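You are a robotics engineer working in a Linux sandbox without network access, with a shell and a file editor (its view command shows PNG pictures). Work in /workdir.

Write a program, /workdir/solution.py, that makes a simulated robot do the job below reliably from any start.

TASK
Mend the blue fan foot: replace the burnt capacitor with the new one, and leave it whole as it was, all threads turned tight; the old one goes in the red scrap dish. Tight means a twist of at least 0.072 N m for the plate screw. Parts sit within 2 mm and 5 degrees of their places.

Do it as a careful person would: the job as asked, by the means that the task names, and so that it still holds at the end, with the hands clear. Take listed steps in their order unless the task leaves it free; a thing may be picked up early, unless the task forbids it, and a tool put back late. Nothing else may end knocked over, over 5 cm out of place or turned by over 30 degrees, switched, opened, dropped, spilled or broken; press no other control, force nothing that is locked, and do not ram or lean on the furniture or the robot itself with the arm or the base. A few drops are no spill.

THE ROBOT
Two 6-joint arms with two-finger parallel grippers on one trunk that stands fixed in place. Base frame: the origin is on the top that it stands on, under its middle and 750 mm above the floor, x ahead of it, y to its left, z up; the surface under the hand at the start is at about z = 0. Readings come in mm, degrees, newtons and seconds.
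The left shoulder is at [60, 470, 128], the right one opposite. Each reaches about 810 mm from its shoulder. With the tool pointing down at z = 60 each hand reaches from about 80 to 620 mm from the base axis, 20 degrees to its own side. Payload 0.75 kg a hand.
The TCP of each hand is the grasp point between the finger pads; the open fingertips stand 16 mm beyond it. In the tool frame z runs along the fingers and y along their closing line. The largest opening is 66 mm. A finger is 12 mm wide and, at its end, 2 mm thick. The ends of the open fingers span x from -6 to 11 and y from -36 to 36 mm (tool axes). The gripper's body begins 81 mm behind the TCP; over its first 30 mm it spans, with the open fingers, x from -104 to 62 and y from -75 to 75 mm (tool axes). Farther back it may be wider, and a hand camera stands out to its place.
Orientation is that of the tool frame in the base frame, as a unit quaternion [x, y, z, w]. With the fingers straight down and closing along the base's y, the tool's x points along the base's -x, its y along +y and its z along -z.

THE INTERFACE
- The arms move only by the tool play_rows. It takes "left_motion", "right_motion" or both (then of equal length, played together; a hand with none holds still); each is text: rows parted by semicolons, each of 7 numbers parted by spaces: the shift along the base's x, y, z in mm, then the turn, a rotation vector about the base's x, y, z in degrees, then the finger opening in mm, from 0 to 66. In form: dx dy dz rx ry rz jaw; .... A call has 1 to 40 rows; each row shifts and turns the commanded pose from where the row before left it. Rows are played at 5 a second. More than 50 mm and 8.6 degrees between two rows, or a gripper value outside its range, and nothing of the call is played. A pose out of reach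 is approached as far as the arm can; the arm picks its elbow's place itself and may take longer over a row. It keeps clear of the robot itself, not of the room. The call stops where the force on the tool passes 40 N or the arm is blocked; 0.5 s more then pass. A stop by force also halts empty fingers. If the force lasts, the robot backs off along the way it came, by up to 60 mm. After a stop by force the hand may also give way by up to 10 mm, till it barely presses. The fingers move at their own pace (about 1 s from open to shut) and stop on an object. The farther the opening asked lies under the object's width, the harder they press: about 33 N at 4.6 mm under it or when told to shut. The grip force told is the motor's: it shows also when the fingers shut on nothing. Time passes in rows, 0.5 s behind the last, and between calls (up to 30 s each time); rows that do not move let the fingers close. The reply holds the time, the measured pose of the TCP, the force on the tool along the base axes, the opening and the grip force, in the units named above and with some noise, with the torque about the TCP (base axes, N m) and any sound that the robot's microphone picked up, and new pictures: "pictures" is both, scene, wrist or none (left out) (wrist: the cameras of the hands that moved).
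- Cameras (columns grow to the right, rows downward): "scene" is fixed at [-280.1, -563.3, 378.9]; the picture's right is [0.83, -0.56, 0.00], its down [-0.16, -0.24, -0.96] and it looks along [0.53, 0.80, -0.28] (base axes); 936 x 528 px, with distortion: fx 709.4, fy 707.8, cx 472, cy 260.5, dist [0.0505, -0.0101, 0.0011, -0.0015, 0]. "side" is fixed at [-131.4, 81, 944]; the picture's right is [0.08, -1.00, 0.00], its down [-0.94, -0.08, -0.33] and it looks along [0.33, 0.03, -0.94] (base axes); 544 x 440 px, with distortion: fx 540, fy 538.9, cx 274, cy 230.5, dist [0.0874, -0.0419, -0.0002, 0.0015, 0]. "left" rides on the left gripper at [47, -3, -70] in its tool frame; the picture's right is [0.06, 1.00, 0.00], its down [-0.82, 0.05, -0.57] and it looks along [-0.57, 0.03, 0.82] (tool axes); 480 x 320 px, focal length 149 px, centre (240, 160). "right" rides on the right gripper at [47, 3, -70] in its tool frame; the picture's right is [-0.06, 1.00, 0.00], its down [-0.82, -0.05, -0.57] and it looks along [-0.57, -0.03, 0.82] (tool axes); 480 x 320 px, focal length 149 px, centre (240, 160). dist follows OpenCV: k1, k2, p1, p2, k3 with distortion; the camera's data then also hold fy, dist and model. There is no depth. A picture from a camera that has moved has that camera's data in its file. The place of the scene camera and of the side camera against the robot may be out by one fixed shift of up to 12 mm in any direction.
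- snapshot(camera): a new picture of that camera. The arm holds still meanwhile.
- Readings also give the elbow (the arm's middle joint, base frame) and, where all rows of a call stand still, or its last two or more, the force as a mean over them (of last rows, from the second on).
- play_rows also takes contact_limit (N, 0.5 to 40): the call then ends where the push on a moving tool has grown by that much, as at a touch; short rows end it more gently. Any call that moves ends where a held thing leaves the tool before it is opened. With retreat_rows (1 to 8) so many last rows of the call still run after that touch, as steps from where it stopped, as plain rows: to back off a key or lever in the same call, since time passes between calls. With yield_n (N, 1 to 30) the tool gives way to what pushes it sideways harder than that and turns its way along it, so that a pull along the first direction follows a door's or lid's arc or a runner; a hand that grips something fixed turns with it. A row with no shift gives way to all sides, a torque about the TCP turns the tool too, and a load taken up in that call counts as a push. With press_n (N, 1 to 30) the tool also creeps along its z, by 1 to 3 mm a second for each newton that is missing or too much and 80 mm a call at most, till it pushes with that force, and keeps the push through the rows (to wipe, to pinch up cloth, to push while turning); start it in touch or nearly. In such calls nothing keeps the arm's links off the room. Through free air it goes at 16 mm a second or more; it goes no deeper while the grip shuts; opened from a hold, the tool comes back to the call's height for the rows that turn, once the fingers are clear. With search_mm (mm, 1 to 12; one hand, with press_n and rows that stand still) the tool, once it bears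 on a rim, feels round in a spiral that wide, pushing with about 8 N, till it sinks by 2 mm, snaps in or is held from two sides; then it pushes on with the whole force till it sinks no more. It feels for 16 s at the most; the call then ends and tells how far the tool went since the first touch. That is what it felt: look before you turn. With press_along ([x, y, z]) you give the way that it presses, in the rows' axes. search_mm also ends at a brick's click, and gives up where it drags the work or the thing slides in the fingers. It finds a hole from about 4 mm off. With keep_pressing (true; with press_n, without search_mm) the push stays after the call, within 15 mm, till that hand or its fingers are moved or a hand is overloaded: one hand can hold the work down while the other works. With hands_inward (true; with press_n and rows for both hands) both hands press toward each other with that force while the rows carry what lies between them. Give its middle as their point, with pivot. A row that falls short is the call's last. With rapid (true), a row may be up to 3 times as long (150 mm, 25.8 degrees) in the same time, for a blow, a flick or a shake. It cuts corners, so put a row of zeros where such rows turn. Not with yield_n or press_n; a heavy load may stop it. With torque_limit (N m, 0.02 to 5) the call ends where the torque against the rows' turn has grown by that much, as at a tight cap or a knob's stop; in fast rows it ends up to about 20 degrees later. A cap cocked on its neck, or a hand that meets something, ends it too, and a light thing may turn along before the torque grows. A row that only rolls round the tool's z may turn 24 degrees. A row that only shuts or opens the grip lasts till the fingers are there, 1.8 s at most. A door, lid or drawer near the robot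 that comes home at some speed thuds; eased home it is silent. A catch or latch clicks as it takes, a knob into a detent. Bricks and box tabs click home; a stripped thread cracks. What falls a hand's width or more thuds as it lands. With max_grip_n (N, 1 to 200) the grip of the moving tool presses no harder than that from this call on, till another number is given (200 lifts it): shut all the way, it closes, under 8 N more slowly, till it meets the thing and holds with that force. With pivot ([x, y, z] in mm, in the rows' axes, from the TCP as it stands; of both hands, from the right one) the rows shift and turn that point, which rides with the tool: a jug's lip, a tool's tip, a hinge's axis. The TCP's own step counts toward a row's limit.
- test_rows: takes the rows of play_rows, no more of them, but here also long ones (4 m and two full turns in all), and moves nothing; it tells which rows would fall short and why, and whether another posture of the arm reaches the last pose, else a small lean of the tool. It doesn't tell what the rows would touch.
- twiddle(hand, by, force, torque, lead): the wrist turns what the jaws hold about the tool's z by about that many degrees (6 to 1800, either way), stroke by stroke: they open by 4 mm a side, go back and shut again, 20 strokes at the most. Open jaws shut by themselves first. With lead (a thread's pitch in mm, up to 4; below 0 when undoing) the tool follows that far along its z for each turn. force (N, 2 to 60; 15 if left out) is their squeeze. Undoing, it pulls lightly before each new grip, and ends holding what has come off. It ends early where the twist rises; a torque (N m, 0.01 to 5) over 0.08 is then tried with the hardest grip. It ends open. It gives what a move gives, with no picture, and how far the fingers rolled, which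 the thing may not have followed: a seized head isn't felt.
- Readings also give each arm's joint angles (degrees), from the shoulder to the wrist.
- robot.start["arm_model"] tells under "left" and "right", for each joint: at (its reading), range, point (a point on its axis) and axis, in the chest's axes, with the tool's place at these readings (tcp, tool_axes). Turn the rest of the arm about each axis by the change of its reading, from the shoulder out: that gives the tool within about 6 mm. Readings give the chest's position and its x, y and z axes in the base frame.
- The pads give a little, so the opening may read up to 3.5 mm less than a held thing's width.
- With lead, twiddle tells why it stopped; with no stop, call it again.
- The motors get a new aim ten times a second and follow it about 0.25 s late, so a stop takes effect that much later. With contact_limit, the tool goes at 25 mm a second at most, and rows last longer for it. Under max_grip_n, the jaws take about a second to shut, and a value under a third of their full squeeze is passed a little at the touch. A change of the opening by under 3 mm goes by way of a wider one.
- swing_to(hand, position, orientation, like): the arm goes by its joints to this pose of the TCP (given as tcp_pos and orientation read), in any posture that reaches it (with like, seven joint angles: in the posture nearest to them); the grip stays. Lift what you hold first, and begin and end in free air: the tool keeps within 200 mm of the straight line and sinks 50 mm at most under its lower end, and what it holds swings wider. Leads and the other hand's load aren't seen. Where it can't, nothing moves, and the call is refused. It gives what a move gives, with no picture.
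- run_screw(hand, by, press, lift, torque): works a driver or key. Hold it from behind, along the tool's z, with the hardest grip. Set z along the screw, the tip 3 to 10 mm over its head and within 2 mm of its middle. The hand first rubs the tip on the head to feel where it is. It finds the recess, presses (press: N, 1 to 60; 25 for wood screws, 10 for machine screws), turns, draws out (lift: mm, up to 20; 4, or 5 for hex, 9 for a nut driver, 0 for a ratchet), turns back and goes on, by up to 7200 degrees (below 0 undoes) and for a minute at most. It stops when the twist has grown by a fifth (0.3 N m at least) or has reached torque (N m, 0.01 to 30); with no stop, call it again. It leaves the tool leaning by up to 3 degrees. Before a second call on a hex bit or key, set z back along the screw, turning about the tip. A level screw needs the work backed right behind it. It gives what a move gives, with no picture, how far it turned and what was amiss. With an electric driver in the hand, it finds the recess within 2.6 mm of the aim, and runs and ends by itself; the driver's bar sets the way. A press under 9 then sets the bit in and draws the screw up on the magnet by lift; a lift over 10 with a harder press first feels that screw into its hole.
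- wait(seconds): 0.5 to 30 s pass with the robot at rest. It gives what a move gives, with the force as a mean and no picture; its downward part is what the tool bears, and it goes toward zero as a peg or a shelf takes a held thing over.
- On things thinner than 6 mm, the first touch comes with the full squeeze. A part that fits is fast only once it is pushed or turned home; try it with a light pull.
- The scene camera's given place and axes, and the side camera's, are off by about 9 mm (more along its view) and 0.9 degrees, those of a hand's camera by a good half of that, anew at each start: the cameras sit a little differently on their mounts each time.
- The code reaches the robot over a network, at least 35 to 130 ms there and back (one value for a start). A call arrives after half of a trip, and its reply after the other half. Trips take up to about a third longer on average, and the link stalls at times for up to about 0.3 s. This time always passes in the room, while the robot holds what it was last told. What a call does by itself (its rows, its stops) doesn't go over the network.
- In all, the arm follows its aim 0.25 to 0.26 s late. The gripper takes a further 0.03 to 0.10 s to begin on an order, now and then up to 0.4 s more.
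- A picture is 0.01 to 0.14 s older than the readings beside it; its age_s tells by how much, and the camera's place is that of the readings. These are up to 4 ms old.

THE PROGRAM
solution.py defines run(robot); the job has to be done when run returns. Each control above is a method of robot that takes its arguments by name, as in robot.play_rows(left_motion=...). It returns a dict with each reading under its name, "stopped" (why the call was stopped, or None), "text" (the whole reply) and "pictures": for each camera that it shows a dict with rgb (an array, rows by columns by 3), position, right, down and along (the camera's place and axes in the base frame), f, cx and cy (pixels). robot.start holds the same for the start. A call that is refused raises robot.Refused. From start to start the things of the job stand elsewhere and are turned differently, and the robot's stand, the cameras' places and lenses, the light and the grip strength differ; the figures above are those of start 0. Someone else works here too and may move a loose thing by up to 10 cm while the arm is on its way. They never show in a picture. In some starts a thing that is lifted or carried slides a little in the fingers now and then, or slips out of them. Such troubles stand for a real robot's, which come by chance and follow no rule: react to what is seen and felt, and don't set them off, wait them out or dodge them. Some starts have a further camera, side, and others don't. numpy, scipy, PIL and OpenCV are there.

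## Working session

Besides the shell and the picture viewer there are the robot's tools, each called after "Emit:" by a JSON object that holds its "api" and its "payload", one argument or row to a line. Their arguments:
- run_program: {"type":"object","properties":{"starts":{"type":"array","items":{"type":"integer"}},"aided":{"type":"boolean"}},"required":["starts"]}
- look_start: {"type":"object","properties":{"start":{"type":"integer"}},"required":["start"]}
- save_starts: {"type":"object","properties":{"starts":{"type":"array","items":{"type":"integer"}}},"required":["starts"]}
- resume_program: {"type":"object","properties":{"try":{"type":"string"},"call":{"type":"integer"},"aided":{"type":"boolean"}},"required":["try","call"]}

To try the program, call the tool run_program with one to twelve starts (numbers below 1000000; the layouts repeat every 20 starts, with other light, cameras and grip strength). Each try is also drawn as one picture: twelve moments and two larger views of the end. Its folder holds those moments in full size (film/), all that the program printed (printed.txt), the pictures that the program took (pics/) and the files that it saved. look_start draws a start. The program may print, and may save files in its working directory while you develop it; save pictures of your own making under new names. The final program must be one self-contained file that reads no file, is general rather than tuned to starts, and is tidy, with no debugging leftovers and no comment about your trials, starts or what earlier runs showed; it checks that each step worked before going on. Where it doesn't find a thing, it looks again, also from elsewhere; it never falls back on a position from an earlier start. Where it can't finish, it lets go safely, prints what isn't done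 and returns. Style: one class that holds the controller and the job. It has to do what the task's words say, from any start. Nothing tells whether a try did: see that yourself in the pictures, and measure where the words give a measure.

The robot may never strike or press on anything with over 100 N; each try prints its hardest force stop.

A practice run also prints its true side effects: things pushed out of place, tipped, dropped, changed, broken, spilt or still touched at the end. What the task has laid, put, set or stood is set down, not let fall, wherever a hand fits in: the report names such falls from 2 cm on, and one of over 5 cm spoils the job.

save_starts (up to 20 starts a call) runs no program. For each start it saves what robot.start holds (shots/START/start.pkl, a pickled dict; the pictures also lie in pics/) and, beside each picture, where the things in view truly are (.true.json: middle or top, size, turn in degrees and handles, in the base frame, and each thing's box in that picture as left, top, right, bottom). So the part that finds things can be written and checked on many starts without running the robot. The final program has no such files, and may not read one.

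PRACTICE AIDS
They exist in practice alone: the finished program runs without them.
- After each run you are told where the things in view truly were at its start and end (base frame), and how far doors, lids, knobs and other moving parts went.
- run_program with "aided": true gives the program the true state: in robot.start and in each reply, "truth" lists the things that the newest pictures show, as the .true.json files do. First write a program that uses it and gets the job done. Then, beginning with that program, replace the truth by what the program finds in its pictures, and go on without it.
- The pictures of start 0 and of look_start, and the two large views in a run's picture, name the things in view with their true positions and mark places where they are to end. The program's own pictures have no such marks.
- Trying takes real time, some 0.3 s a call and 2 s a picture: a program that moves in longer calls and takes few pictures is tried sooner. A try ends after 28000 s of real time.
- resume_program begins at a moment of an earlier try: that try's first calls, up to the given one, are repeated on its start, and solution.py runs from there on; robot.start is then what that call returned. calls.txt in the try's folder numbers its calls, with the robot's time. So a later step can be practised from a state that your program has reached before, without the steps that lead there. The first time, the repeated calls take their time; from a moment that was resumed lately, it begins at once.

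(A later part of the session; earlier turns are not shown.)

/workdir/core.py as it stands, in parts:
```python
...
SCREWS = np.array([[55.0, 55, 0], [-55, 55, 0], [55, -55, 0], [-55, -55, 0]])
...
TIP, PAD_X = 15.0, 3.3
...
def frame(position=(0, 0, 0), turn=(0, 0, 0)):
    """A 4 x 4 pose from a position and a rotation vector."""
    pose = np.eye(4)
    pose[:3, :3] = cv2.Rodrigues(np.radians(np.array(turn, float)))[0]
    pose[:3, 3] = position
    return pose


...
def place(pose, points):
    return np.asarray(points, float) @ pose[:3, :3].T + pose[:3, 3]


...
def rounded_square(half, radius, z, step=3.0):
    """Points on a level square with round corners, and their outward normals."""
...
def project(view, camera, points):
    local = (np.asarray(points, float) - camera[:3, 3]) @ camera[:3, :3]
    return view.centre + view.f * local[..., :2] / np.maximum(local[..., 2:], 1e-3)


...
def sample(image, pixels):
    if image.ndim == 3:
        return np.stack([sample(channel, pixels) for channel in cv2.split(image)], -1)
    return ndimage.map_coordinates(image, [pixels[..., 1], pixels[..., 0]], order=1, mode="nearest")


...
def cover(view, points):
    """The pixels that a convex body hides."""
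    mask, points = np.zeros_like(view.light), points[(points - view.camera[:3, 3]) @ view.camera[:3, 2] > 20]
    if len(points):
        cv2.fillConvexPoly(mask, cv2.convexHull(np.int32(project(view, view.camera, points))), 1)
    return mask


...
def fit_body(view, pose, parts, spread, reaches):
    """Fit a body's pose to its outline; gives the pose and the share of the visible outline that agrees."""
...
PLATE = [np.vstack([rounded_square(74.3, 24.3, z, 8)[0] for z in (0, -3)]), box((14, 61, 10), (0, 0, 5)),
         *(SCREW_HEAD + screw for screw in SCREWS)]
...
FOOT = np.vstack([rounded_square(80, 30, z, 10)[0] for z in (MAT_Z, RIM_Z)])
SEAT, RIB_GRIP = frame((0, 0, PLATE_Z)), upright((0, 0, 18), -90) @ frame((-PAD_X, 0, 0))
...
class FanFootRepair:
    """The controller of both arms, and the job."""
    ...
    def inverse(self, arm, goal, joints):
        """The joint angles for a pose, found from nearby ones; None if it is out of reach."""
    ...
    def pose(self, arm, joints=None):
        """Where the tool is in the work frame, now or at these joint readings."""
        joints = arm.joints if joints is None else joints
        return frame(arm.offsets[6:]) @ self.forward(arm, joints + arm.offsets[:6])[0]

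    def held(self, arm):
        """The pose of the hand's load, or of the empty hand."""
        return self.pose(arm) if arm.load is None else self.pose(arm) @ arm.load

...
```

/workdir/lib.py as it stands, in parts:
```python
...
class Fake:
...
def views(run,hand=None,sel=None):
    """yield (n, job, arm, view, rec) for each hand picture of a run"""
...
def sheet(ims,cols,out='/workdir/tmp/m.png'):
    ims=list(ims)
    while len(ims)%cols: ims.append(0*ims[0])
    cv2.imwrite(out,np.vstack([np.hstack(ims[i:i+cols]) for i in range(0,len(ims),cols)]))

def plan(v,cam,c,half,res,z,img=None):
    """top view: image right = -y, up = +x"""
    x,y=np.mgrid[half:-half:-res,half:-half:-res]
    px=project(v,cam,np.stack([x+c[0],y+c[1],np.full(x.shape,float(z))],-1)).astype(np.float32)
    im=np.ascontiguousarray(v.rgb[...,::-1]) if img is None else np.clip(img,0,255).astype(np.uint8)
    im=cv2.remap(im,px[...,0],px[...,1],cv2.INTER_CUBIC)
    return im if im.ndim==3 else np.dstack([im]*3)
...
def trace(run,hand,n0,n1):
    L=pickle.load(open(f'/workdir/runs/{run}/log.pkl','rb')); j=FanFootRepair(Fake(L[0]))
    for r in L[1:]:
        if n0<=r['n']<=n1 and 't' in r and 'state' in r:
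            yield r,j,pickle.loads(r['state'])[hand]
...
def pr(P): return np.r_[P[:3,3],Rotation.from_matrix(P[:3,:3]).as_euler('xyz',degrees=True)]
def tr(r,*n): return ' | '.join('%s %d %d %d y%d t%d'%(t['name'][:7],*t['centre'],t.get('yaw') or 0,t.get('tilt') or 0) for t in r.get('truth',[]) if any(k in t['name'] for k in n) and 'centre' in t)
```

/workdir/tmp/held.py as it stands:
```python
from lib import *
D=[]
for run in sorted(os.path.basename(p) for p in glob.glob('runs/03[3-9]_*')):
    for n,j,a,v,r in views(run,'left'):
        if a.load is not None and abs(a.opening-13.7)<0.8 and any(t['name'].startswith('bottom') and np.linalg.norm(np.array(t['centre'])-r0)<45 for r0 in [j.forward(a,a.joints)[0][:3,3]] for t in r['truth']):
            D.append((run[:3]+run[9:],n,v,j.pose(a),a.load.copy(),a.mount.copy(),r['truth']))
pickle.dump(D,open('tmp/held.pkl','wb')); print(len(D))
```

```bash
cd /workdir && cat > tmp/c.py <<'E'
from lib import *
for run,h,n0,n1 in (('035_start250','left',356,371),('035_start241','left',412,425)):
  p=None;pc=None
  for r,j,a in trace(run,h,n0,n1):
    if p is not None:
        c=j.inverse(a,p.command,a.joints)
        if pc is not None: print(r['n'],pr(j.held(a))[:3],'dc',(c-pc)[:5],'dq',(a.joints-p.joints)[:5],'e',(c-a.joints)[:5])
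        pc=c
    p=a
  print(r['left_joint angles'],r['call'])
E
./py tmp/c.py
```

```text
358 [-0.53 -0.78 62.26] dc [ 0.00  0.16 -0.00 -0.12  0.11] dq [ 0.01 -0.00  0.02  0.02 -0.02] e [-0.00 -1.43 -0.04  0.08 -0.20]
359 [ 0.02 -0.47 61.86] dc [ 0.00  0.16 -0.00 -0.16  0.11] dq [-0.00 -0.01  0.10 -0.16 -0.08] e [-0.00 -1.25 -0.14  0.08 -0.02]
360 [-0.28  1.43 61.50] dc [ 0.00  0.16 -0.00 -0.02  0.07] dq [-0.01  0.02  0.04 -0.01  0.45] e [ 0.00 -1.11 -0.18  0.08 -0.40]
361 [-0.30  0.31 61.48] dc [-0.00  0.16 -0.00  0.01 -0.37] dq [-0.01  0.02 -0.03  0.09 -0.26] e [ 0.01 -0.96 -0.15  0.00 -0.52]
362 [-0.50  0.31 59.79] dc [ 0.00  0.16  0.00 -0.05 -0.12] dq [ 0.02  0.16  0.04  0.01 -0.09] e [-0.01 -0.96 -0.19 -0.05 -0.56]
363 [-0.11 -1.03 58.78] dc [ 0.00  0.16 -0.00 -0.10 -0.14] dq [ 0.01  0.14 -0.05 -0.04 -0.35] e [-0.01 -0.93 -0.13 -0.11 -0.35]
364 [-0.13 -0.88 57.38] dc [ 0.00  0.16  0.00 -0.08  0.18] dq [-0.02  0.16 -0.02  0.03  0.01] e [ 0.00 -0.93 -0.11 -0.23 -0.18]
365 [ 0.86  0.60 54.43] dc [-0.00  0.16  0.00 -0.08  0.15] dq [ 0.02  0.30  0.05 -0.39  0.16] e [-0.02 -1.07 -0.17  0.08 -0.19]
366 [ 0.73  0.68 53.24] dc [-0.00  0.16 -0.00  0.23 -0.13] dq [-0.02  0.13  0.01  0.09 -0.02] e [ 0.01 -1.03 -0.17  0.22 -0.30]
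367 [-0.34  0.63 52.42] dc [ 0.00  0.16 -0.00  0.20 -0.16] dq [ 0.00  0.07  0.04  0.28 -0.02] e [ 0.01 -0.94 -0.21  0.15 -0.43]
368 [-0.44  0.53 51.73] dc [ 0.00  0.16 -0.00 -0.04 -0.21] dq [ 0.01  0.11 -0.06  0.00  0.01] e [-0.01 -0.88 -0.16  0.10 -0.65]
369 [-0.45  0.44 51.64] dc [ 0.00 -0.00  0.00 -0.00 -0.00] dq [ 0.00  0.02 -0.01  0.00 -0.02] e [-0.01 -0.90 -0.15  0.10 -0.64]
370 [-0.47 -4.77 68.54] dc [-0.00 -0.00  0.00  0.00 -0.00] dq [-0.01  0.03  0.01  0.10 -0.58] e [-0.00 -0.92 -0.15  0.00 -0.06]
371 [-0.63 -3.81 90.94] dc [-0.01 -1.19 -3.89  0.01  4.99] dq [-0.01 -0.28 -3.83  0.01  5.09] e [-0.00 -1.84 -0.22 -0.00 -0.16]
[76.3, 37.9, 0.0, 59.2, -0.4, 83.9, -10.3] ('play_rows', {'left_motion': '0.5210 -1.8737 10.4284 -0.9248 -0.2220 0.1851 22.0000; -0.0489 0.1882 5.2565 0.0029 -0.0062 -0.2045 22.0000; -0.0698 0.2702 7.5080 -0.0002 0.0008 -0.0068 22.0000; -0.0698 0.2720 7.5065 -0.0002 0.0007 -0.0069 22.0000; -0.0418 0.1641 4.5031 -0.0001 0.0003 -0.0042 22.0000; -0.0195 0.0768 2.1012 -0.0000 0.0001 -0.0020 22.0000; -0.0086 0.0340 0.9006 -0.0001 0.0000 -0.0009 22.0000; 0.0000 0.0000 0.0000 0.0000 0.0000 0.0000 22.0000; -0.3177 1.3024 -7.0888 0.8230 0.2068 0.1994 22.0000'})
414 [ 0.38  0.23 57.65] dc [-0.00  0.17  0.00  0.00 -0.44] dq [-0.01  0.11  0.21 -0.12 -0.71] e [ 0.04 -0.44 -1.42  0.06  0.31]
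415 [ 0.37  0.14 57.46] dc [-0.00  0.16 -0.00  0.10 -0.07] dq [ 0.00  0.03 -0.01  0.00 -0.02] e [ 0.04 -0.30 -1.41  0.16  0.26]
416 [-0.15  0.96 53.53] dc [-0.00  0.16  0.00  0.09 -0.05] dq [ 0.01  0.49 -0.11  0.07  0.22] e [ 0.03 -0.63 -1.30  0.18 -0.01]
417 [-0.36  1.10 52.35] dc [ 0.00  0.17 -0.00  0.02 -0.27] dq [ 0.01  0.12  0.01  0.01 -0.01] e [ 0.01 -0.59 -1.31  0.19 -0.27]
418 [-0.12 -1.03 51.50] dc [ 0.00  0.17 -0.00 -0.02 -0.31] dq [ 0.02  0.12 -0.04 -0.01 -0.55] e [-0.01 -0.54 -1.27  0.18 -0.03]
419 [-0.13 -1.02 51.38] dc [-0.00  0.16 -0.00 -0.09  0.18] dq [-0.01  0.03 -0.03  0.04  0.03] e [ 0.00 -0.41 -1.24  0.06  0.12]
420 [-0.13 -1.05 51.38] dc [ 0.00 -0.00  0.00  0.00 -0.00] dq [ 0.02  0.02 -0.04 -0.04  0.04] e [-0.01 -0.43 -1.20  0.10  0.08]
421 [-0.72 -3.97 68.74] dc [ 0.00  0.00 -0.00 -0.00  0.00] dq [ 0.08  0.01 -0.02 -0.09  0.09] e [-0.09 -0.44 -1.18  0.18 -0.01]
422 [ -0.30  -5.26 101.87] dc [ 0.08 -2.25 -3.58 -0.18  4.93] dq [-0.01 -1.57 -3.60 -0.01  4.38] e [ 0.01 -1.12 -1.16  0.01  0.55]
423 [ 0.24 -3.63 96.13] dc [-0.15  1.05  0.00  0.17 -0.03] dq [-0.14  0.65 -0.06  0.12  0.41] e [-0.01 -0.72 -1.10  0.06  0.11]
424 [-0.52 -2.00 78.30] dc [-0.00  0.78  1.59 -0.00 -2.14] dq [ 0.01  0.82  1.98  0.10 -2.07] e [-0.02 -0.76 -1.48 -0.04  0.05]
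425 [-0.52 -2.01 78.50] dc [-0.00  0.00 -0.00 -0.00  0.00] dq [-0.00 -0.02 -0.00  0.00  0.01] e [-0.02 -0.74 -1.48 -0.04  0.04]
[76.3, 37.8, 0.0, 61.6, 1.3, 79.1, -10.5] ('play_rows', {'left_motion': '0.0000 0.0000 0.0000 0.0000 0.0000 0.0000 34.0000; 0.0000 0.0000 0.0000 0.0000 0.0000 0.0000 34.0000'})
```

```bash
cd /workdir && cat > tmp/sz.py <<'E'
from lib import *
for run in sys.argv[1:]:
    L=pickle.load(open(f'runs/{run}/log.pkl','rb')); out=[]; prev=None; last=None; j=FanFootRepair(Fake(L[0]))
    for r in L[1:]:
        if 't' not in r or 'state' not in r: continue
        S=[t for t in r.get('truth',[]) if t['name'].startswith('plate s')]
        k=r['call'][1]; st=pickle.loads(r['state'])
        for h in('left','right'):
            if len(k.get(h+'_motion','').split(';'))>=36 and prev and k.get('rapid'):
                p=np.array(r[h+'_tcp_pos'])[:2]
                f=lambda S:min(S,key=lambda t:np.linalg.norm(np.array(t['centre'][:2])-p)) if S else {'centre':[0,0,0]}
                def e(s):
                    P=j.pose(s[h]); sc=SCREWS[np.argmin(np.linalg.norm(SCREWS[:,:2]-P[:2,3],axis=1))]
                    return '%.0f,%.0f,%.1f F%.0f M%.0f'%(*place(np.linalg.inv(P),sc+[0,0,52])[:2],P[2,3]-66,s[h].force[2],100*s[h].moment[2])
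                if last is None or np.linalg.norm(last-p)>30: out.append('\n '+h[0]+' '+e(prev[1]))
                last=p; out.append('| %s %d'%(e(st),f(S)['centre'][2])+('' if abs(r[h+'_opening']-7.9)<1 else '(o%.1f)'%r[h+'_opening']))
        prev=S,st
    print(run,*out)
E
./py tmp/sz.py 035_start245 035_start257 035_start243| cut -c1-270
```

```text
035_start245 
 l 3,-0,-0.2 F6 M-2 | 5,-1,-0.1 F8 M-9 48 | 4,-1,2.0 F3 M-4 49 | 4,-1,2.7 F6 M-6 49 | 3,-0,3.8 F4 M-4 50 | 3,-1,4.6 F5 M-1 51 | 3,-1,4.5 F5 M-8 52 | 2,-0,5.1 F5 M-2 52 | 2,-0,6.0 F5 M-3 52 
 l 3,0,-0.8 F4 M-4 | 3,-0,-0.9 F4 M-10 48 | 4,-0,1.2 F5 M-5 49 | 2,-0,2.8 F4 M-2 49 | 2,-0,3.1 F4 M-3 50 | 2,-0,3.6 F4 M-4 51 | 2,-1,4.5 F4 M-2 52 | 2,-0,4.8 F3 M-4 52 | 2,-0,3.6 F4 M-2 52 
 r 3,-0,-0.5 F8 M-2 | 2,-1,-0.2 F3 M-8 48 | 1,-0,0.2 F-0 M-7 49 | -1,0,-0.2 F1 M-4 50 | -2,0,0.2 F-0 M-6 51 | -1,0,2.1 F-0 M-10 52 | -2,1,2.9 F0 M-8 54 | -2,-1,2.4 F-0 M-4 54 | -2,-0,2.5 F-0 M-10 53 
 r 2,0,-0.6 F4 M-3 | 3,0,-0.3 F1 M-3 48 | 1,0,-0.3 F-1 M-7 49 | 1,0,-0.4 F-0 M-5 49 | -1,-0,-0.2 F-1 M-9 50 | -1,1,1.5 F-2 M-5 53 | -1,1,3.9 F-0 M-6 54 | -2,2,3.1 F1 M-7 54(o0.0)
035_start257 
 l 3,-0,0.0 F5 M-3 | 2,0,0.3 F5 M-4 48 | 0,1,1.1 F3 M-3 49 | -1,1,2.0 F3 M-4 49 | 0,1,2.1 F3 M-5 50 | 1,2,4.6 F4 M-3 51 | 0,2,3.4 F3 M-3 52 | -0,2,4.9 F4 M-2 52 | 0,2,4.4 F3 M-2 52 
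 l 3,0,-0.7 F6 M-3 | -0,-1,-0.8 F2 M-9 48 | -1,-1,-0.1 F2 M-3 49 | -0,-0,1.1 F3 M-3 49 | -0,-1,3.5 F2 M-6 50 | 0,-0,2.7 F3 M0 51 | 1,-0,3.2 F4 M-4 52 | 1,-0,3.5 F4 M-2 52 | -4,-0,4.7 F0 M-4 52(o3.6) | -9,-1,-0.2 F-0 M4 52(o0.0) | -2,-0,0.4 F-1 M-2 52 
 r 4,-0,-0.6 F7 M-3 | 3,-0,-0.7 F-0 M-9 48 | 1,-0,-0.4 F2 M-7 49 | -0,-1,-0.4 F0 M-5 49 | 0,-1,0.4 F1 M-3 51 | -0,-1,0.5 F0 M-6 51 | 0,-0,4.3 F0 M-1 54 | -1,-1,3.5 F-0 M-6 54 | -0,-1,3.6 F0 M-4 53 
 r 3,-0,-0.3 F6 M0 | -1,-1,-0.5 F4 M-8 48 | -1,-1,-0.5 F0 M-4 49 | -1,-1,0.0 F-0 M-6 50 | -2,-1,0.6 F-1 M-5 51 | -2,-1,2.7 F-1 M-6 52 | -2,-0,4.5 F2 M-4 54 | -3,-1,2.2 F1 M-4 53 | -3,-1,2.0 F-0 M-2 52 
 l 3,-2,1.3 F4 M5 | 1,-1,-0.1 F0 M5 51 | 0,-0,1.4 F-0 M3 52 | -0,-0,1.2 F-0 M3 51 | 0,-1,0.4 F-0 M8 49 | -0,-1,0.1 F-1 M3 48 | -1,-2,0.7 F-0 M2 47 | 1,-1,0.8 F2 M10 47 
 l 2,-0,2.7 F6 M4 | -3,0,-0.4 F0 M4 52 | -3,-0,1.5 F-4 M5 53 | -4,1,2.2 F0 M6 51 | -4,0,1.1 F-3 M4 50 | -4,0,0.4 F0 M6 49 | -3,0,-1.2 F0 M10 47 | -3,0,0.9 F-3 M3 47 
 r 3,0,2.3 F5 M1 | 0,0,-0.2 F0 M8 51 | 1,1,2.6 F2 M5 50 | -1,0,1.6 F3 M4 49 | 0,1,2.0 F2 M8 48 | 0,1,1.3 F0 M6 48 | 3,1,0.0 F3 M11 47 | -4,0,0.8 F1 M-5 47(o0.0) | -6,3,-1.0 F0 M-2 47(o0.0) | 4,2,-1.0 F6 M13 47 
 r 3,0,2.9 F6 M4 | 1,1,0.8 F1 M7 51 | 1,1,0.9 F-0 M7 50 | 1,1,1.7 F-0 M8 49 | 1,1,1.8 F1 M6 48 | 1,0,0.9 F1 M7 48 | -2,1,0.4 F0 M8 47(o3.6) | 2,1,-0.8 F6 M11 47 | -6,2,-0.9 F1 M-4 47(o0.0)
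035_start243 
 l 5,-0,-0.5 F0 M1 | 2,1,0.4 F7 M-7 48 | 5,1,2.7 F7 M-5 49 | 2,6,5.2 F6 M-1 49(o0.0) | 1,-0,0.5 F2 M-4 50 | -0,0,1.2 F1 M-4 51 | 1,-0,2.9 F3 M-4 52 | 0,-0,3.5 F3 M-2 52 | 0,0,4.2 F4 M-3 52 | 1,0,3.9 F2 M-4 52 
 l 3,-1,-0.9 F3 M-3 | 1,-2,-0.3 F7 M-4 48 | -0,-2,1.8 F1 M-6 49 | -1,-2,1.2 F4 M-3 49 | -0,-2,2.9 F3 M-2 50 | -0,-2,4.0 F4 M-6 51 | 1,-1,4.2 F4 M-1 52 | 1,-2,3.9 F4 M-5 52 | 0,-2,4.6 F2 M-3 52 
 r 3,-0,-0.3 F5 M-5 | -0,-1,-1.1 F4 M-6 48 | 0,-1,-0.7 F-0 M-6 49 | -1,-0,-0.3 F1 M-4 50 | -1,-0,1.4 F-0 M-6 51 | -1,-0,1.9 F-1 M-2 52 | -2,0,3.3 F0 M-5 54 | -1,0,3.9 F0 M-7 54 | -2,0,2.6 F0 M-3 53 
 r 3,-0,-1.0 F2 M3 | -0,-0,-0.8 F0 M-1 48 | -0,-0,-0.7 F1 M-2 49 | 0,-0,0.0 F-0 M-4 50 | 2,-1,1.4 F0 M-9 51 | 2,-1,2.1 F0 M2 51 | 1,-1,3.4 F1 M-6 52 | 1,-1,3.0 F0 M0 53 | 1,-0,2.7 F0 M-3 52 
 l 3,-0,2.9 F2 M-1 | 2,1,-0.4 F1 M5 51 | 1,1,1.1 F0 M3 52 | 1,1,0.7 F-0 M7 50 | 2,1,0.8 F-0 M5 50 | 1,1,0.6 F-1 M7 49 | 0,0,-0.4 F-1 M12 47 | -0,1,0.6 F-0 M16 47 
 l 3,-0,2.9 F5 M1 | -1,0,-0.9 F1 M0 51 | -0,0,0.9 F0 M4 52 | -2,1,1.1 F-4 M5 51 | -2,1,0.4 F0 M5 50 | -2,1,0.4 F0 M4 49 | -2,1,0.6 F0 M10 48 | -2,1,0.2 F0 M14 47 
 r 3,-0,1.9 F4 M-3 | -2,-1,1.2 F-1 M4 51 | -1,0,0.1 F0 M7 51 | 2,-1,1.1 F0 M3 49 | 3,-1,2.2 F2 M5 48 | 3,-1,1.9 F1 M2 48 | 5,-0,0.4 F1 M5 47 | -3,2,-0.1 F0 M-1 47(o0.0) | -7,-0,-1.4 F-1 M0 47(o0.0) | -7,1,-1.3 F0 M0 47(o0.0) | -5,2,-1.3 F2 M-4 47(o0.0) | 2,3,-1.5 F4 M7 
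 r 3,0,1.9 F3 M-4 | -0,-1,-0.1 F-0 M8 51 | 1,-1,0.1 F-1 M2 50 | 2,-1,1.4 F1 M6 49 | 2,-1,1.5 F0 M3 48 | 1,-1,0.9 F-1 M2 48 | 4,-1,0.3 F1 M15 47 | -5,4,0.3 F-1 M-4 47(o0.0) | -6,1,-1.2 F0 M-1 47(o0.0) | -7,1,-1.1 F-0 M-2 47(o0.0) | -7,2,-1.2 F-0 M-4 47(o0.0) | -7,1,-1.3 
```

```bash
cd /workdir && cat > tmp/c.py <<'E'
from lib import *
for r,j,a in trace('035_start257','right',598,606):
    print(r['n'],r['call'][0],pr(j.held(a)),a.force,a.opening,tr(r,'bottom','blue f'),r['text'].split('\n')[0][:80])
for run,n in (('035_start247',320),('035_start248',347)):
  for r,j,a in trace(run,'right',n-2,n):
    print(r['n'],r['call'][0],pr(j.pose(a)),a.joints,a.opening)
print(a.limits.T)
E
./py tmp/c.py; for s in 247 248 253; do echo == $s; sed -n '/DONE scrap/,$p' runs/035_start$s/dbg.txt | cut -c1-150; done
```

```text
598 play_rows [-54.29 -58.60  65.61 179.52  -1.09 105.22] [1.30 0.90 1.40] 26.0 bottom  185 -34 55 y-88 t0 | blue fa 185 -33 30 y-88 t0 t: 1384.3
599 play_rows [-55.61 -58.46  65.26 179.23  -0.91 105.30] [0.30 0.30 4.80] 7.8 bottom  185 -34 54 y-89 t0 | blue fa 185 -34 30 y-88 t0 t: 1385.7
600 play_rows [-55.11 -56.94  65.22 179.55  -0.66 105.75] [0.90 2.10 5.90] 8.0 bottom  185 -34 54 y-88 t0 | blue fa 185 -33 30 y-88 t0 t: 1395.3
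601 play_rows [ -57.52  -60.17   65.14 -179.95   -0.31 -133.02] [-0.10 -0.10  0.80] 0.0 bottom  186 -32 55 y-89 t0 | blue fa 186 -32 30 y-89 t0 t: 1399.9
602 play_rows [ -56.05  -61.80   65.45 -179.49   -0.45 -132.32] [-0.30 -3.90  0.40] 7.7 bottom  186 -33 55 y-90 t0 | blue fa 186 -32 30 y-89 t0 t: 1405.7
603 play_rows [ -53.99  -64.13   89.62 -179.12   -0.75 -132.17] [ 0.80  2.00 -4.90] 9.2 bottom  185 -34 67 y-87 t8 | blue fa 185 -37 43 y-87 t8 t: 1407.7
604 swing_to [ -53.90  -64.05   89.70 -179.22   -0.78 -132.29] [ 0.00  1.60 -1.00] 9.2 bottom  185 -34 67 y-87 t8 | blue fa 185 -37 43 y-87 t8 t: 1408.6
605 play_rows [  1.26 -21.14 119.06 179.88  -0.20 -90.20] [ 0.00 -2.70 -0.70] 65.8 bottom  184 -38 64 y-89 t7 | blue fa 183 -40 39 y-89 t7 t: 1411.6
318 play_rows [   0.19    9.95   42.41 -179.81  -30.56  -90.00] [ 76.46  49.61  52.44  -6.41 108.57 -17.72] 25.9
319 play_rows [ -0.70  10.91  66.79 180.00 -30.81 -90.10] [ 76.50  48.87  49.19  -6.40 112.82 -18.10] 25.9
345 play_rows [ -10.27 -209.73   32.11 -178.92  -24.96   64.21] [ 57.26 -18.42 154.95  17.13  18.33 157.42] 30.1
346 play_rows [ -10.28 -208.67   31.95 -178.92  -24.97   64.55] [ 57.30 -18.18 154.80  17.56  18.28 156.73] 13.9
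347 play_rows [ -20.20 -230.46  106.58 -178.37  -19.46   60.25] [ 57.90 -33.21 145.97   6.92  46.88 172.20] 13.9
[[-175.00 -104.00    2.00 -175.00 -105.00 -175.00]
 [ 175.00   70.00  178.00  175.00  126.00  175.00]]
== 247
#270 DONE scrap_old_capacitor 706.5 bottom  87 197 20 y-89 t0 | new cap 252 -173 21 y-100 t0 | plate s 143 142 15 y24 t30 | burnt c 261 154 25 y-89 t0
#272 spot 1.7 [172.78  86.19  12.50   0.00   0.00  81.00]
#274 spot 2.1 [181.33  53.18  12.50   0.00   0.00  18.00]
     fit 0.37 [181.51  53.13  12.54   0.00  -0.00   9.28] new cap 252 -173 21 y-100 t0
#278 spot 3.6 [  63.19 -140.20   20.50    0.00    0.00   81.00]
     fit 0.92 [  62.96 -140.77   20.55    0.00   -0.00   80.79] new cap 252 -173 21 y-100 t0
plan right 15.0 [ 0.00 30.00  0.00]
#280 spot 4.3 [  63.20 -139.28   20.50    0.00    0.00   81.00]
     fit 0.48 [  64.40 -138.95   20.07    0.00    0.00   79.93] new cap 252 -173 21 y-100 t0
#282 spot 5.8 [  64.68 -139.52   20.50    0.00    0.00   81.00]
     fit 0.53 [  64.48 -139.36   19.72    0.00   -0.00   79.16] new cap 252 -173 21 y-100 t0
#295 look right 1.00 [ 0.51  1.18 -0.18 -0.28  0.36 -0.57]
#296 load 0.94 [-0.82 -0.02  2.28 -0.00 -1.66 -0.00]
#298 look right 0.95 [-0.40 -0.42  0.68 -0.09 -0.15 -0.20]
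above [-0.62 -1.00 44.61] new cap 185 -36 48 y-89 t2 | blue fa 186 -35 30 y-89 t0
  ! 315 play_rows ['heard: snap']
peck 12.3 [ 0.60  0.86 28.39] new cap 186 -35 32 y-89 t1 | blue fa 186 -35 30 y-89 t0
#320 DONE fit_new_capacitor 782.2 bottom  87 197 20 y-89 t0 | new cap 186 -35 32 y-89 t0 | burnt c 261 154 25 y-89 t0 | blue fa 186 -35 30 y-89 t0
FAIL require:42 < move:413 < move:1239 < park:694 < use:701 < put_plate_back:893 < main:1260 RuntimeError: a pose is out of the right arm's reach
    bottom  87 197 20 y-89 t0 | new cap 186 -35 32 y-89 t0 | plate s 143 142 15 y24 t30 | burnt c 261 154 25 y-89 t0 | blue fa 186 -35 30 y-89 t0 | cr
== 248
#258 DONE scrap_old_capacitor 653.9 bottom  79 191 20 y-88 t0 | new cap 186 -234 21 y71 t0 | plate s 22 244 12 y37 t0 | plate s 131 248 12 y23 t0 | pl
#260 spot 1.0 [ 31.00 103.00  20.50   0.00   0.00   0.00]
#262 spot 1.1 [ 31.27  98.66  20.50   0.00   0.00 171.00]
#266 spot 3.2 [  -7.19 -198.04   20.50    0.00    0.00   72.00]
     fit 0.62 [  -7.27 -197.44   20.34   -0.00   -0.00   69.14] new cap 186 -234 21 y71 t0
plan right 15.0 [180.00  30.00   0.00]
#270 spot 4.6 [  -6.31 -199.33   20.50    0.00    0.00   72.00]
     fit 0.71 [  -6.37 -199.42   20.01   -0.00    0.00   68.82] new cap 186 -234 21 y71 t0
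#272 spot 5.3 [  -4.94 -199.88   20.50    0.00    0.00   72.00]
     fit 0.70 [  -5.91 -199.42   19.40   -0.00    0.00   68.59] new cap 186 -234 21 y71 t0
  ! 275 play_rows ["right hand out of reach, approached as far as the arm can: row 1 (row 1: the arm would meet the robot's body; short by 4.0 mm and 
  ! 276 play_rows ["right hand out of reach, approached as far as the arm can: row 1 (row 1: the arm would meet the robot's body; short by 5.0 mm and 
  ! 277 play_rows ["right hand out of reach, approached as far as the arm can: row 1 (row 1: the arm would meet the robot's body; short by 3.0 mm and 
  ! 278 play_rows ["right hand out of reach, approached as far as the arm can: row 1 (row 1: the arm would meet the robot's body; short by 3.0 mm and 
  ! 280 play_rows ["right hand out of reach, approached as far as the arm can: row 1 (row 1: the arm would meet the robot's body; short by 3.0 mm and 
  ! 283 play_rows ["right hand out of reach, approached as far as the arm can: row 1 (row 1: the arm would meet the robot's body; short by 3.0 mm and 
#289 spot 0.0 False
#291 spot 2.7 [  -9.87 -199.13   20.50    0.00    0.00   72.00]
     fit 0.78 [  -9.59 -199.62   20.51    0.00   -0.00   70.40] new cap 186 -234 21 y71 t0
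plan right 15.0 [180.00  30.00   0.00]
#295 spot 4.0 [  -6.27 -199.12   20.50    0.00    0.00   72.00]
     fit 0.61 [  -6.51 -198.67   20.05   -0.00    0.00   69.11] new cap 186 -234 21 y71 t0
#297 spot 4.6 [  -5.09 -199.14   20.50    0.00    0.00   72.00]
     fit 0.81 [  -5.98 -199.24   19.76   -0.00   -0.00   68.23] new cap 186 -234 21 y71 t0
#318 spot 0.0 False
#320 spot 1.4 [ 29.38 101.31  20.50   0.00   0.00 171.00]
#322 spot 1.0 [ 29.79  98.90  20.50   0.00   0.00 171.00]
#326 spot 2.9 [  -7.19 -198.04   20.50    0.00    0.00   72.00]
     fit 0.93 [  -7.16 -197.38   20.38   -0.00   -0.00   69.16] new cap 186 -234 21 y71 t0
plan right 15.0 [180.00  30.00   0.00]
#330 spot 4.4 [  -6.19 -199.27   20.50    0.00    0.00   72.00]
     fit 0.75 [  -6.35 -198.73   20.05   -0.00    0.00   70.27] new cap 186 -234 21 y71 t0
#332 spot 5.8 [  -6.35 -198.73   20.50    0.00    0.00   72.00]
     fit 0.84 [  -6.49 -198.74   19.52   -0.01    0.01   68.75] new cap 186 -234 21 y71 t0
FAIL require:42 < move:413 < move:1239 < travel:433 < fit_new_capacitor:1053 < main:1260 RuntimeError: a pose is out of the right arm's reach
    bottom  79 191 20 y-88 t0 | new cap 178 -259 94 y63 t6 | plate s 22 244 12 y37 t0 | plate s 131 248 12 y23 t0 | plate s 27 134 12 y40 t0 | plate s
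== 253
#254 DONE scrap_old_capacitor 662.6 bottom  81 194 20 y-89 t0 | new cap 143 94 21 y-57 t0 | plate s 136 141 15 y39 t19 | burnt c 249 154 25 y-89 t0 | 
#256 spot 2.0 [-30.03 131.06  20.50   0.00   0.00  99.00]
     fit 0.39 [-30.86 131.79  20.53  -0.00   0.00  96.35] new cap 143 94 21 y-57 t0
#258 spot 0.9 [216.07 114.85  12.50   0.00   0.00  45.00]
#262 spot 0.0 False
#264 spot 0.0 False
#266 spot 0.0 False
#270 spot 2.1 [-30.84 135.82  20.50   0.00   0.00 108.00]
     fit 0.47 [-30.32 137.78  20.46  -0.00   0.00 108.66] new cap 143 94 21 y-57 t0
#272 spot 1.7 [-30.26 132.54  20.50   0.00   0.00  99.00]
     fit 0.36 [-30.61 131.77  20.53  -0.00   0.00  96.10] new cap 143 94 21 y-57 t0
#274 spot 1.5 [186.53 111.08  12.50   0.00   0.00  27.00]
#278 spot 0.0 False
#280 spot 0.0 False
#282 spot 0.0 False
#286 spot 2.2 [-31.27 135.05  20.50   0.00   0.00  99.00]
     fit 0.50 [-30.91 137.39  20.44  -0.00   0.00 100.81] new cap 143 94 21 y-57 t0
FAIL pick_capacitor:1047 < fit_new_capacitor:1050 < main:1260 RuntimeError: the new capacitor isn't found
    bottom  81 194 20 y-89 t0 | new cap 143 94 21 y-57 t0 | plate s 25 246 12 y-158 t0 | plate s 135 250 12 y49 t0 | burnt c 249 154 25 y-89 t0 | cros
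```

```bash
cd /workdir && cat > tmp/c.py <<'E'
from lib import *
ims=[]
for run,ns,c in (('035_start253',(256,270),(-42,129)),('035_start247',(280,282),(64,-139))):
  for n,j,a,v,r in views(run,None,ns):
    red,green,blue=cv2.split(np.log(v.colour+10)); cool=blue-.3*red-.9*green
    grey = v.free * (abs(blue - red - 0.1) < 0.14) * (abs(green - red - 0.02) < 0.07) * (green < 4.62)
    cv=cover(v,place(j.plate,PLATE[0]))+cover(v,FOOT)
    for im in (None,v.colour[...,::-1]*1.4,(cool+1.1)*600,grey*150+cv*80): ims.append(plan(v,v.camera,c,60,.5,33,im))
    p=project(v,v.camera,[[*c,33]]); print(sample(v.colour,p),sample(v.rgb.astype('f4'),p))
sheet(ims,4)
E
./py tmp/c.py
```

```text
[[76.93 80.45 82.92]] [[112.08 109.03 111.69]]
[[43.87 45.29 46.44]] [[57.41 54.65 54.08]]
[[39.82 39.64 42.27]] [[41.07 36.95 35.04]]
[[40.11 41.15 45.94]] [[42.55 40.41 41.99]]
```

View /workdir/tmp/m.png

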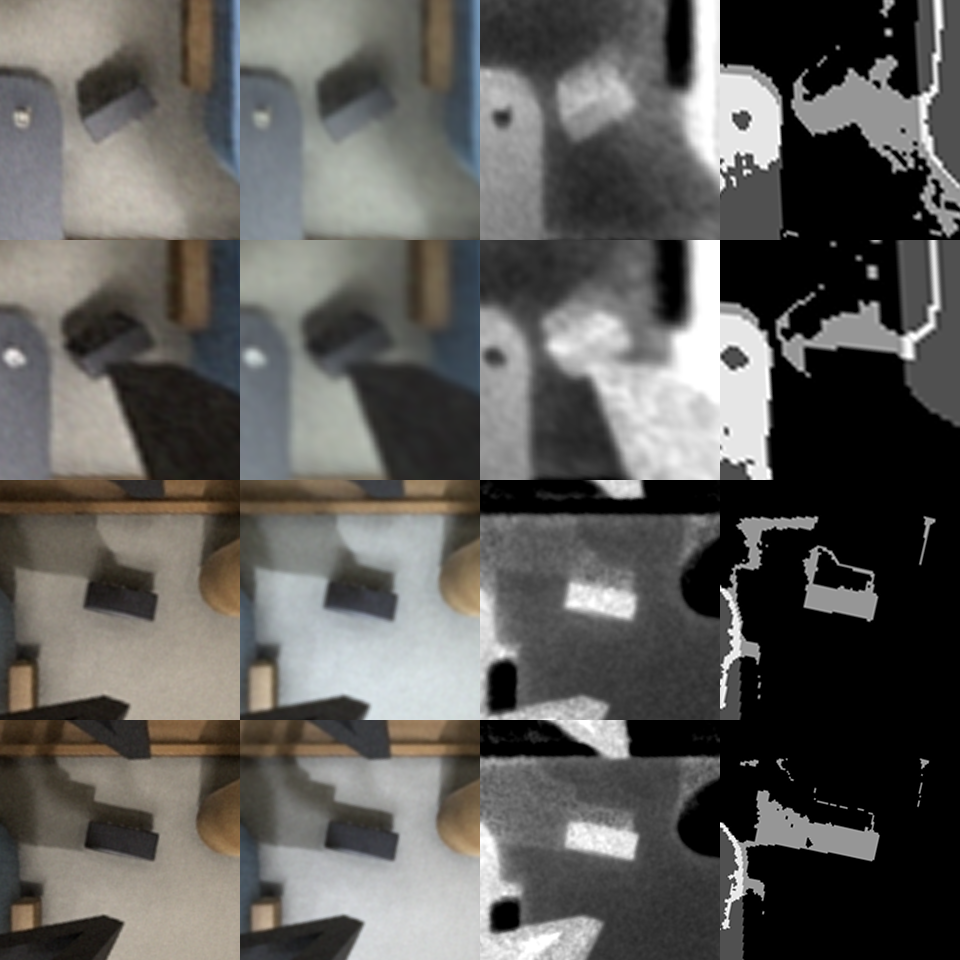

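```bash
cd /workdir && sed -i "s/03\[3-9\]_/03[0-9]_/" tmp/held.py && ./py tmp/held.py 2>&1 | tail -1; cat > tmp/c.py <<'E'
from lib import *
D=pickle.load(open('tmp/held.pkl','rb'))
for run,n,view,tool,load,mount,truth in D:
    if np.linalg.norm(tool[:2,3])>10 or tool[2,3]<78: continue
    pads=tool@frame((PAD_X,0,TIP-4)); inside=np.linalg.inv(pads)@tool@np.linalg.inv(RIB_GRIP)
    parts=[place(inside,p) for p in PLATE]; spread=(3,.02,3,.02,2.5,.02)
    fits = [fit_body(view, pads @ frame((x, 0, z)), parts, spread, (3, 2, 1.5)) for x, z in product((0, -3, 3), repeat=2)]
    found, agreed = fit_body(view, max(fits, key=lambda fit: fit[1])[0], parts, spread, (1.5, 1.5))
    rim=project(view,view.camera,place(found@inside,rounded_square(77.5,27.5,1)[0])); vis=sample(view.free,rim)>.9
    print(run,n,'%.2f %.1f blue %.2f'%(agreed,pr(found@inside)[3],sample(view.blue,rim[vis]).mean()),*['%d t%d'%(t['centre'][2],t['tilt']) for t in truth if t['name'][:6] in('bottom','blue f')],end=' ;; ')
E
./py tmp/c.py; cat > tmp/d.py <<'E'
from lib import *
for r,j,a in trace('035_start244','left',195,225):
    if a.load is not None: print(r['n'],pr(j.held(a)),a.force,a.opening,tr(r,'bottom','blue f'))
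E
./py tmp/d.py | head -12
```

```text
89
033200 203 0.77 1.9 blue 0.00 73 t1 43 t2 ;; 033201 169 0.61 -0.5 blue 0.15 73 t1 37 t4 ;; 033208 185 0.56 0.1 blue 0.00 75 t2 38 t5 ;; 033211 170 0.81 1.3 blue 0.00 72 t1 30 t0 ;; 033211 311 0.79 0.4 blue 0.00 74 t0 30 t0 ;; 033212 176 0.78 0.7 blue 0.00 73 t1 30 t0 ;; 033212 311 0.79 1.0 blue 0.00 72 t1 30 t0 ;; 033213 218 0.70 1.1 blue 0.00 73 t1 41 t3 ;; 033215 166 0.69 0.3 blue 0.00 73 t1 37 t4 ;; 033218 165 0.69 2.3 blue 0.00 73 t2 37 t4 ;; 034200 359 0.77 1.6 blue 0.00 70 t2 30 t0 ;; 034200 408 0.56 -0.7 blue 0.00 76 t1 30 t0 ;; 034200 410 0.55 -0.2 blue 0.00 73 t0 30 t0 ;; 034200 457 0.65 1.4 blue 0.15 74 t1 38 t6 ;; 034200 459 0.64 0.1 blue 0.13 70 t1 37 t6 ;; 034200 515 0.68 -1.2 blue 0.10 79 t4 44 t10 ;; 034200 517 0.65 -0.1 blue 0.14 78 t2 43 t9 ;; 034218 332 0.73 0.8 blue 0.00 74 t1 30 t0 ;; 034222 329 0.79 0.5 blue 0.00 74 t1 30 t0 ;; 034229 329 0.77 1.3 blue 0.00 71 t1 30 t0 ;; 034229 370 0.73 1.5 blue 0.00 73 t1 43 t1 ;; 034229 372 0.62 1.4 blue 0.30 65 t1 36 t2 ;; 034234 335 0.70 0.7 blue 0.00 71 t1 30 t0 ;; 034239 323 0.79 2.4 blue 0.00 69 t2 30 t0 ;; 035241 329 0.83 -0.0 blue 0.00 75 t0 30 t0 ;; 035243 348 0.67 -1.0 blue 0.00 76 t1 30 t0 ;; 035246 416 0.80 0.1 blue 0.00 75 t1 30 t0 ;; 035250 348 0.77 0.2 blue 0.00 76 t0 30 t0 ;; 035255 360 0.86 -0.1 blue 0.01 74 t0 30 t0 ;; 035256 336 0.80 0.0 blue 0.00 78 t0 30 t0 ;; 035257 362 0.55 -0.1 blue 0.00 75 t0 30 t0 ;; 195 [-0.41  1.95 48.57 -0.05 -0.12 -0.57] [-1.70  1.30 -1.40] 13.6 bottom  187 -41 55 y-90 t0 | blue fa 187 -42 30 y-89 t0
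196 [-0.55  2.74 50.41  0.28 -0.08 -0.63] [-1.30  3.40 -2.80] 13.6 bottom  187 -40 56 y-90 t0 | blue fa 187 -41 30 y-89 t0
197 [-0.24  2.45 53.81  0.44 -0.03 -0.59] [-1.30  6.00 -3.60] 13.6 bottom  187 -41 60 y-90 t1 | blue fa 187 -41 30 y-89 t0
198 [-0.26  1.75 55.03  0.42 -0.04 -0.53] [-0.70  5.20 -2.60] 13.6 bottom  187 -41 61 y-90 t1 | blue fa 187 -41 30 y-89 t0
199 [ 0.12  0.08 58.49  0.40 -0.04 -0.51] [-0.80  5.50 -2.40] 13.6 bottom  187 -43 65 y-90 t1 | blue fa 187 -41 30 y-89 t0
200 [-0.12  1.42 59.63  0.80  0.02 -0.50] [-0.50  4.40 -3.20] 13.6 bottom  187 -42 66 y-90 t1 | blue fa 187 -41 30 y-89 t0
201 [-0.22  0.70 63.93  0.79  0.04 -0.42] [-1.20  4.20 -3.20] 13.6 bottom  187 -42 70 y-89 t1 | blue fa 187 -41 30 y-89 t0
202 [-0.49  1.22 66.34  1.01  0.10 -0.35] [ 0.70  2.80 -3.80] 13.6 bottom  187 -42 72 y-89 t1 | blue fa 187 -41 30 y-89 t0
203 [-0.49  1.12 66.53  0.98  0.09 -0.35] [ 0.30  2.80 -4.00] 13.6 bottom  187 -42 72 y-89 t1 | blue fa 187 -41 30 y-89 t0
204 [ 0.15 -1.56 66.26  0.27 -0.09 -0.37] [ 0.80 -3.20 -1.10] 13.6 bottom  188 -45 72 y-89 t0 | blue fa 187 -41 30 y-89 t0
205 [-0.03 -0.19 62.91  0.53 -0.08 -0.33] [ 2.00 -2.90 -1.10] 13.6 bottom  187 -43 69 y-89 t1 | blue fa 187 -41 30 y-89 t0
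206 [ 0.06  0.54 59.13  0.56 -0.08 -0.34] [ 1.00 -3.70 -1.60] 13.6 bottom  187 -42 65 y-89 t1 | blue fa 187 -41 30 y-89 t0
```

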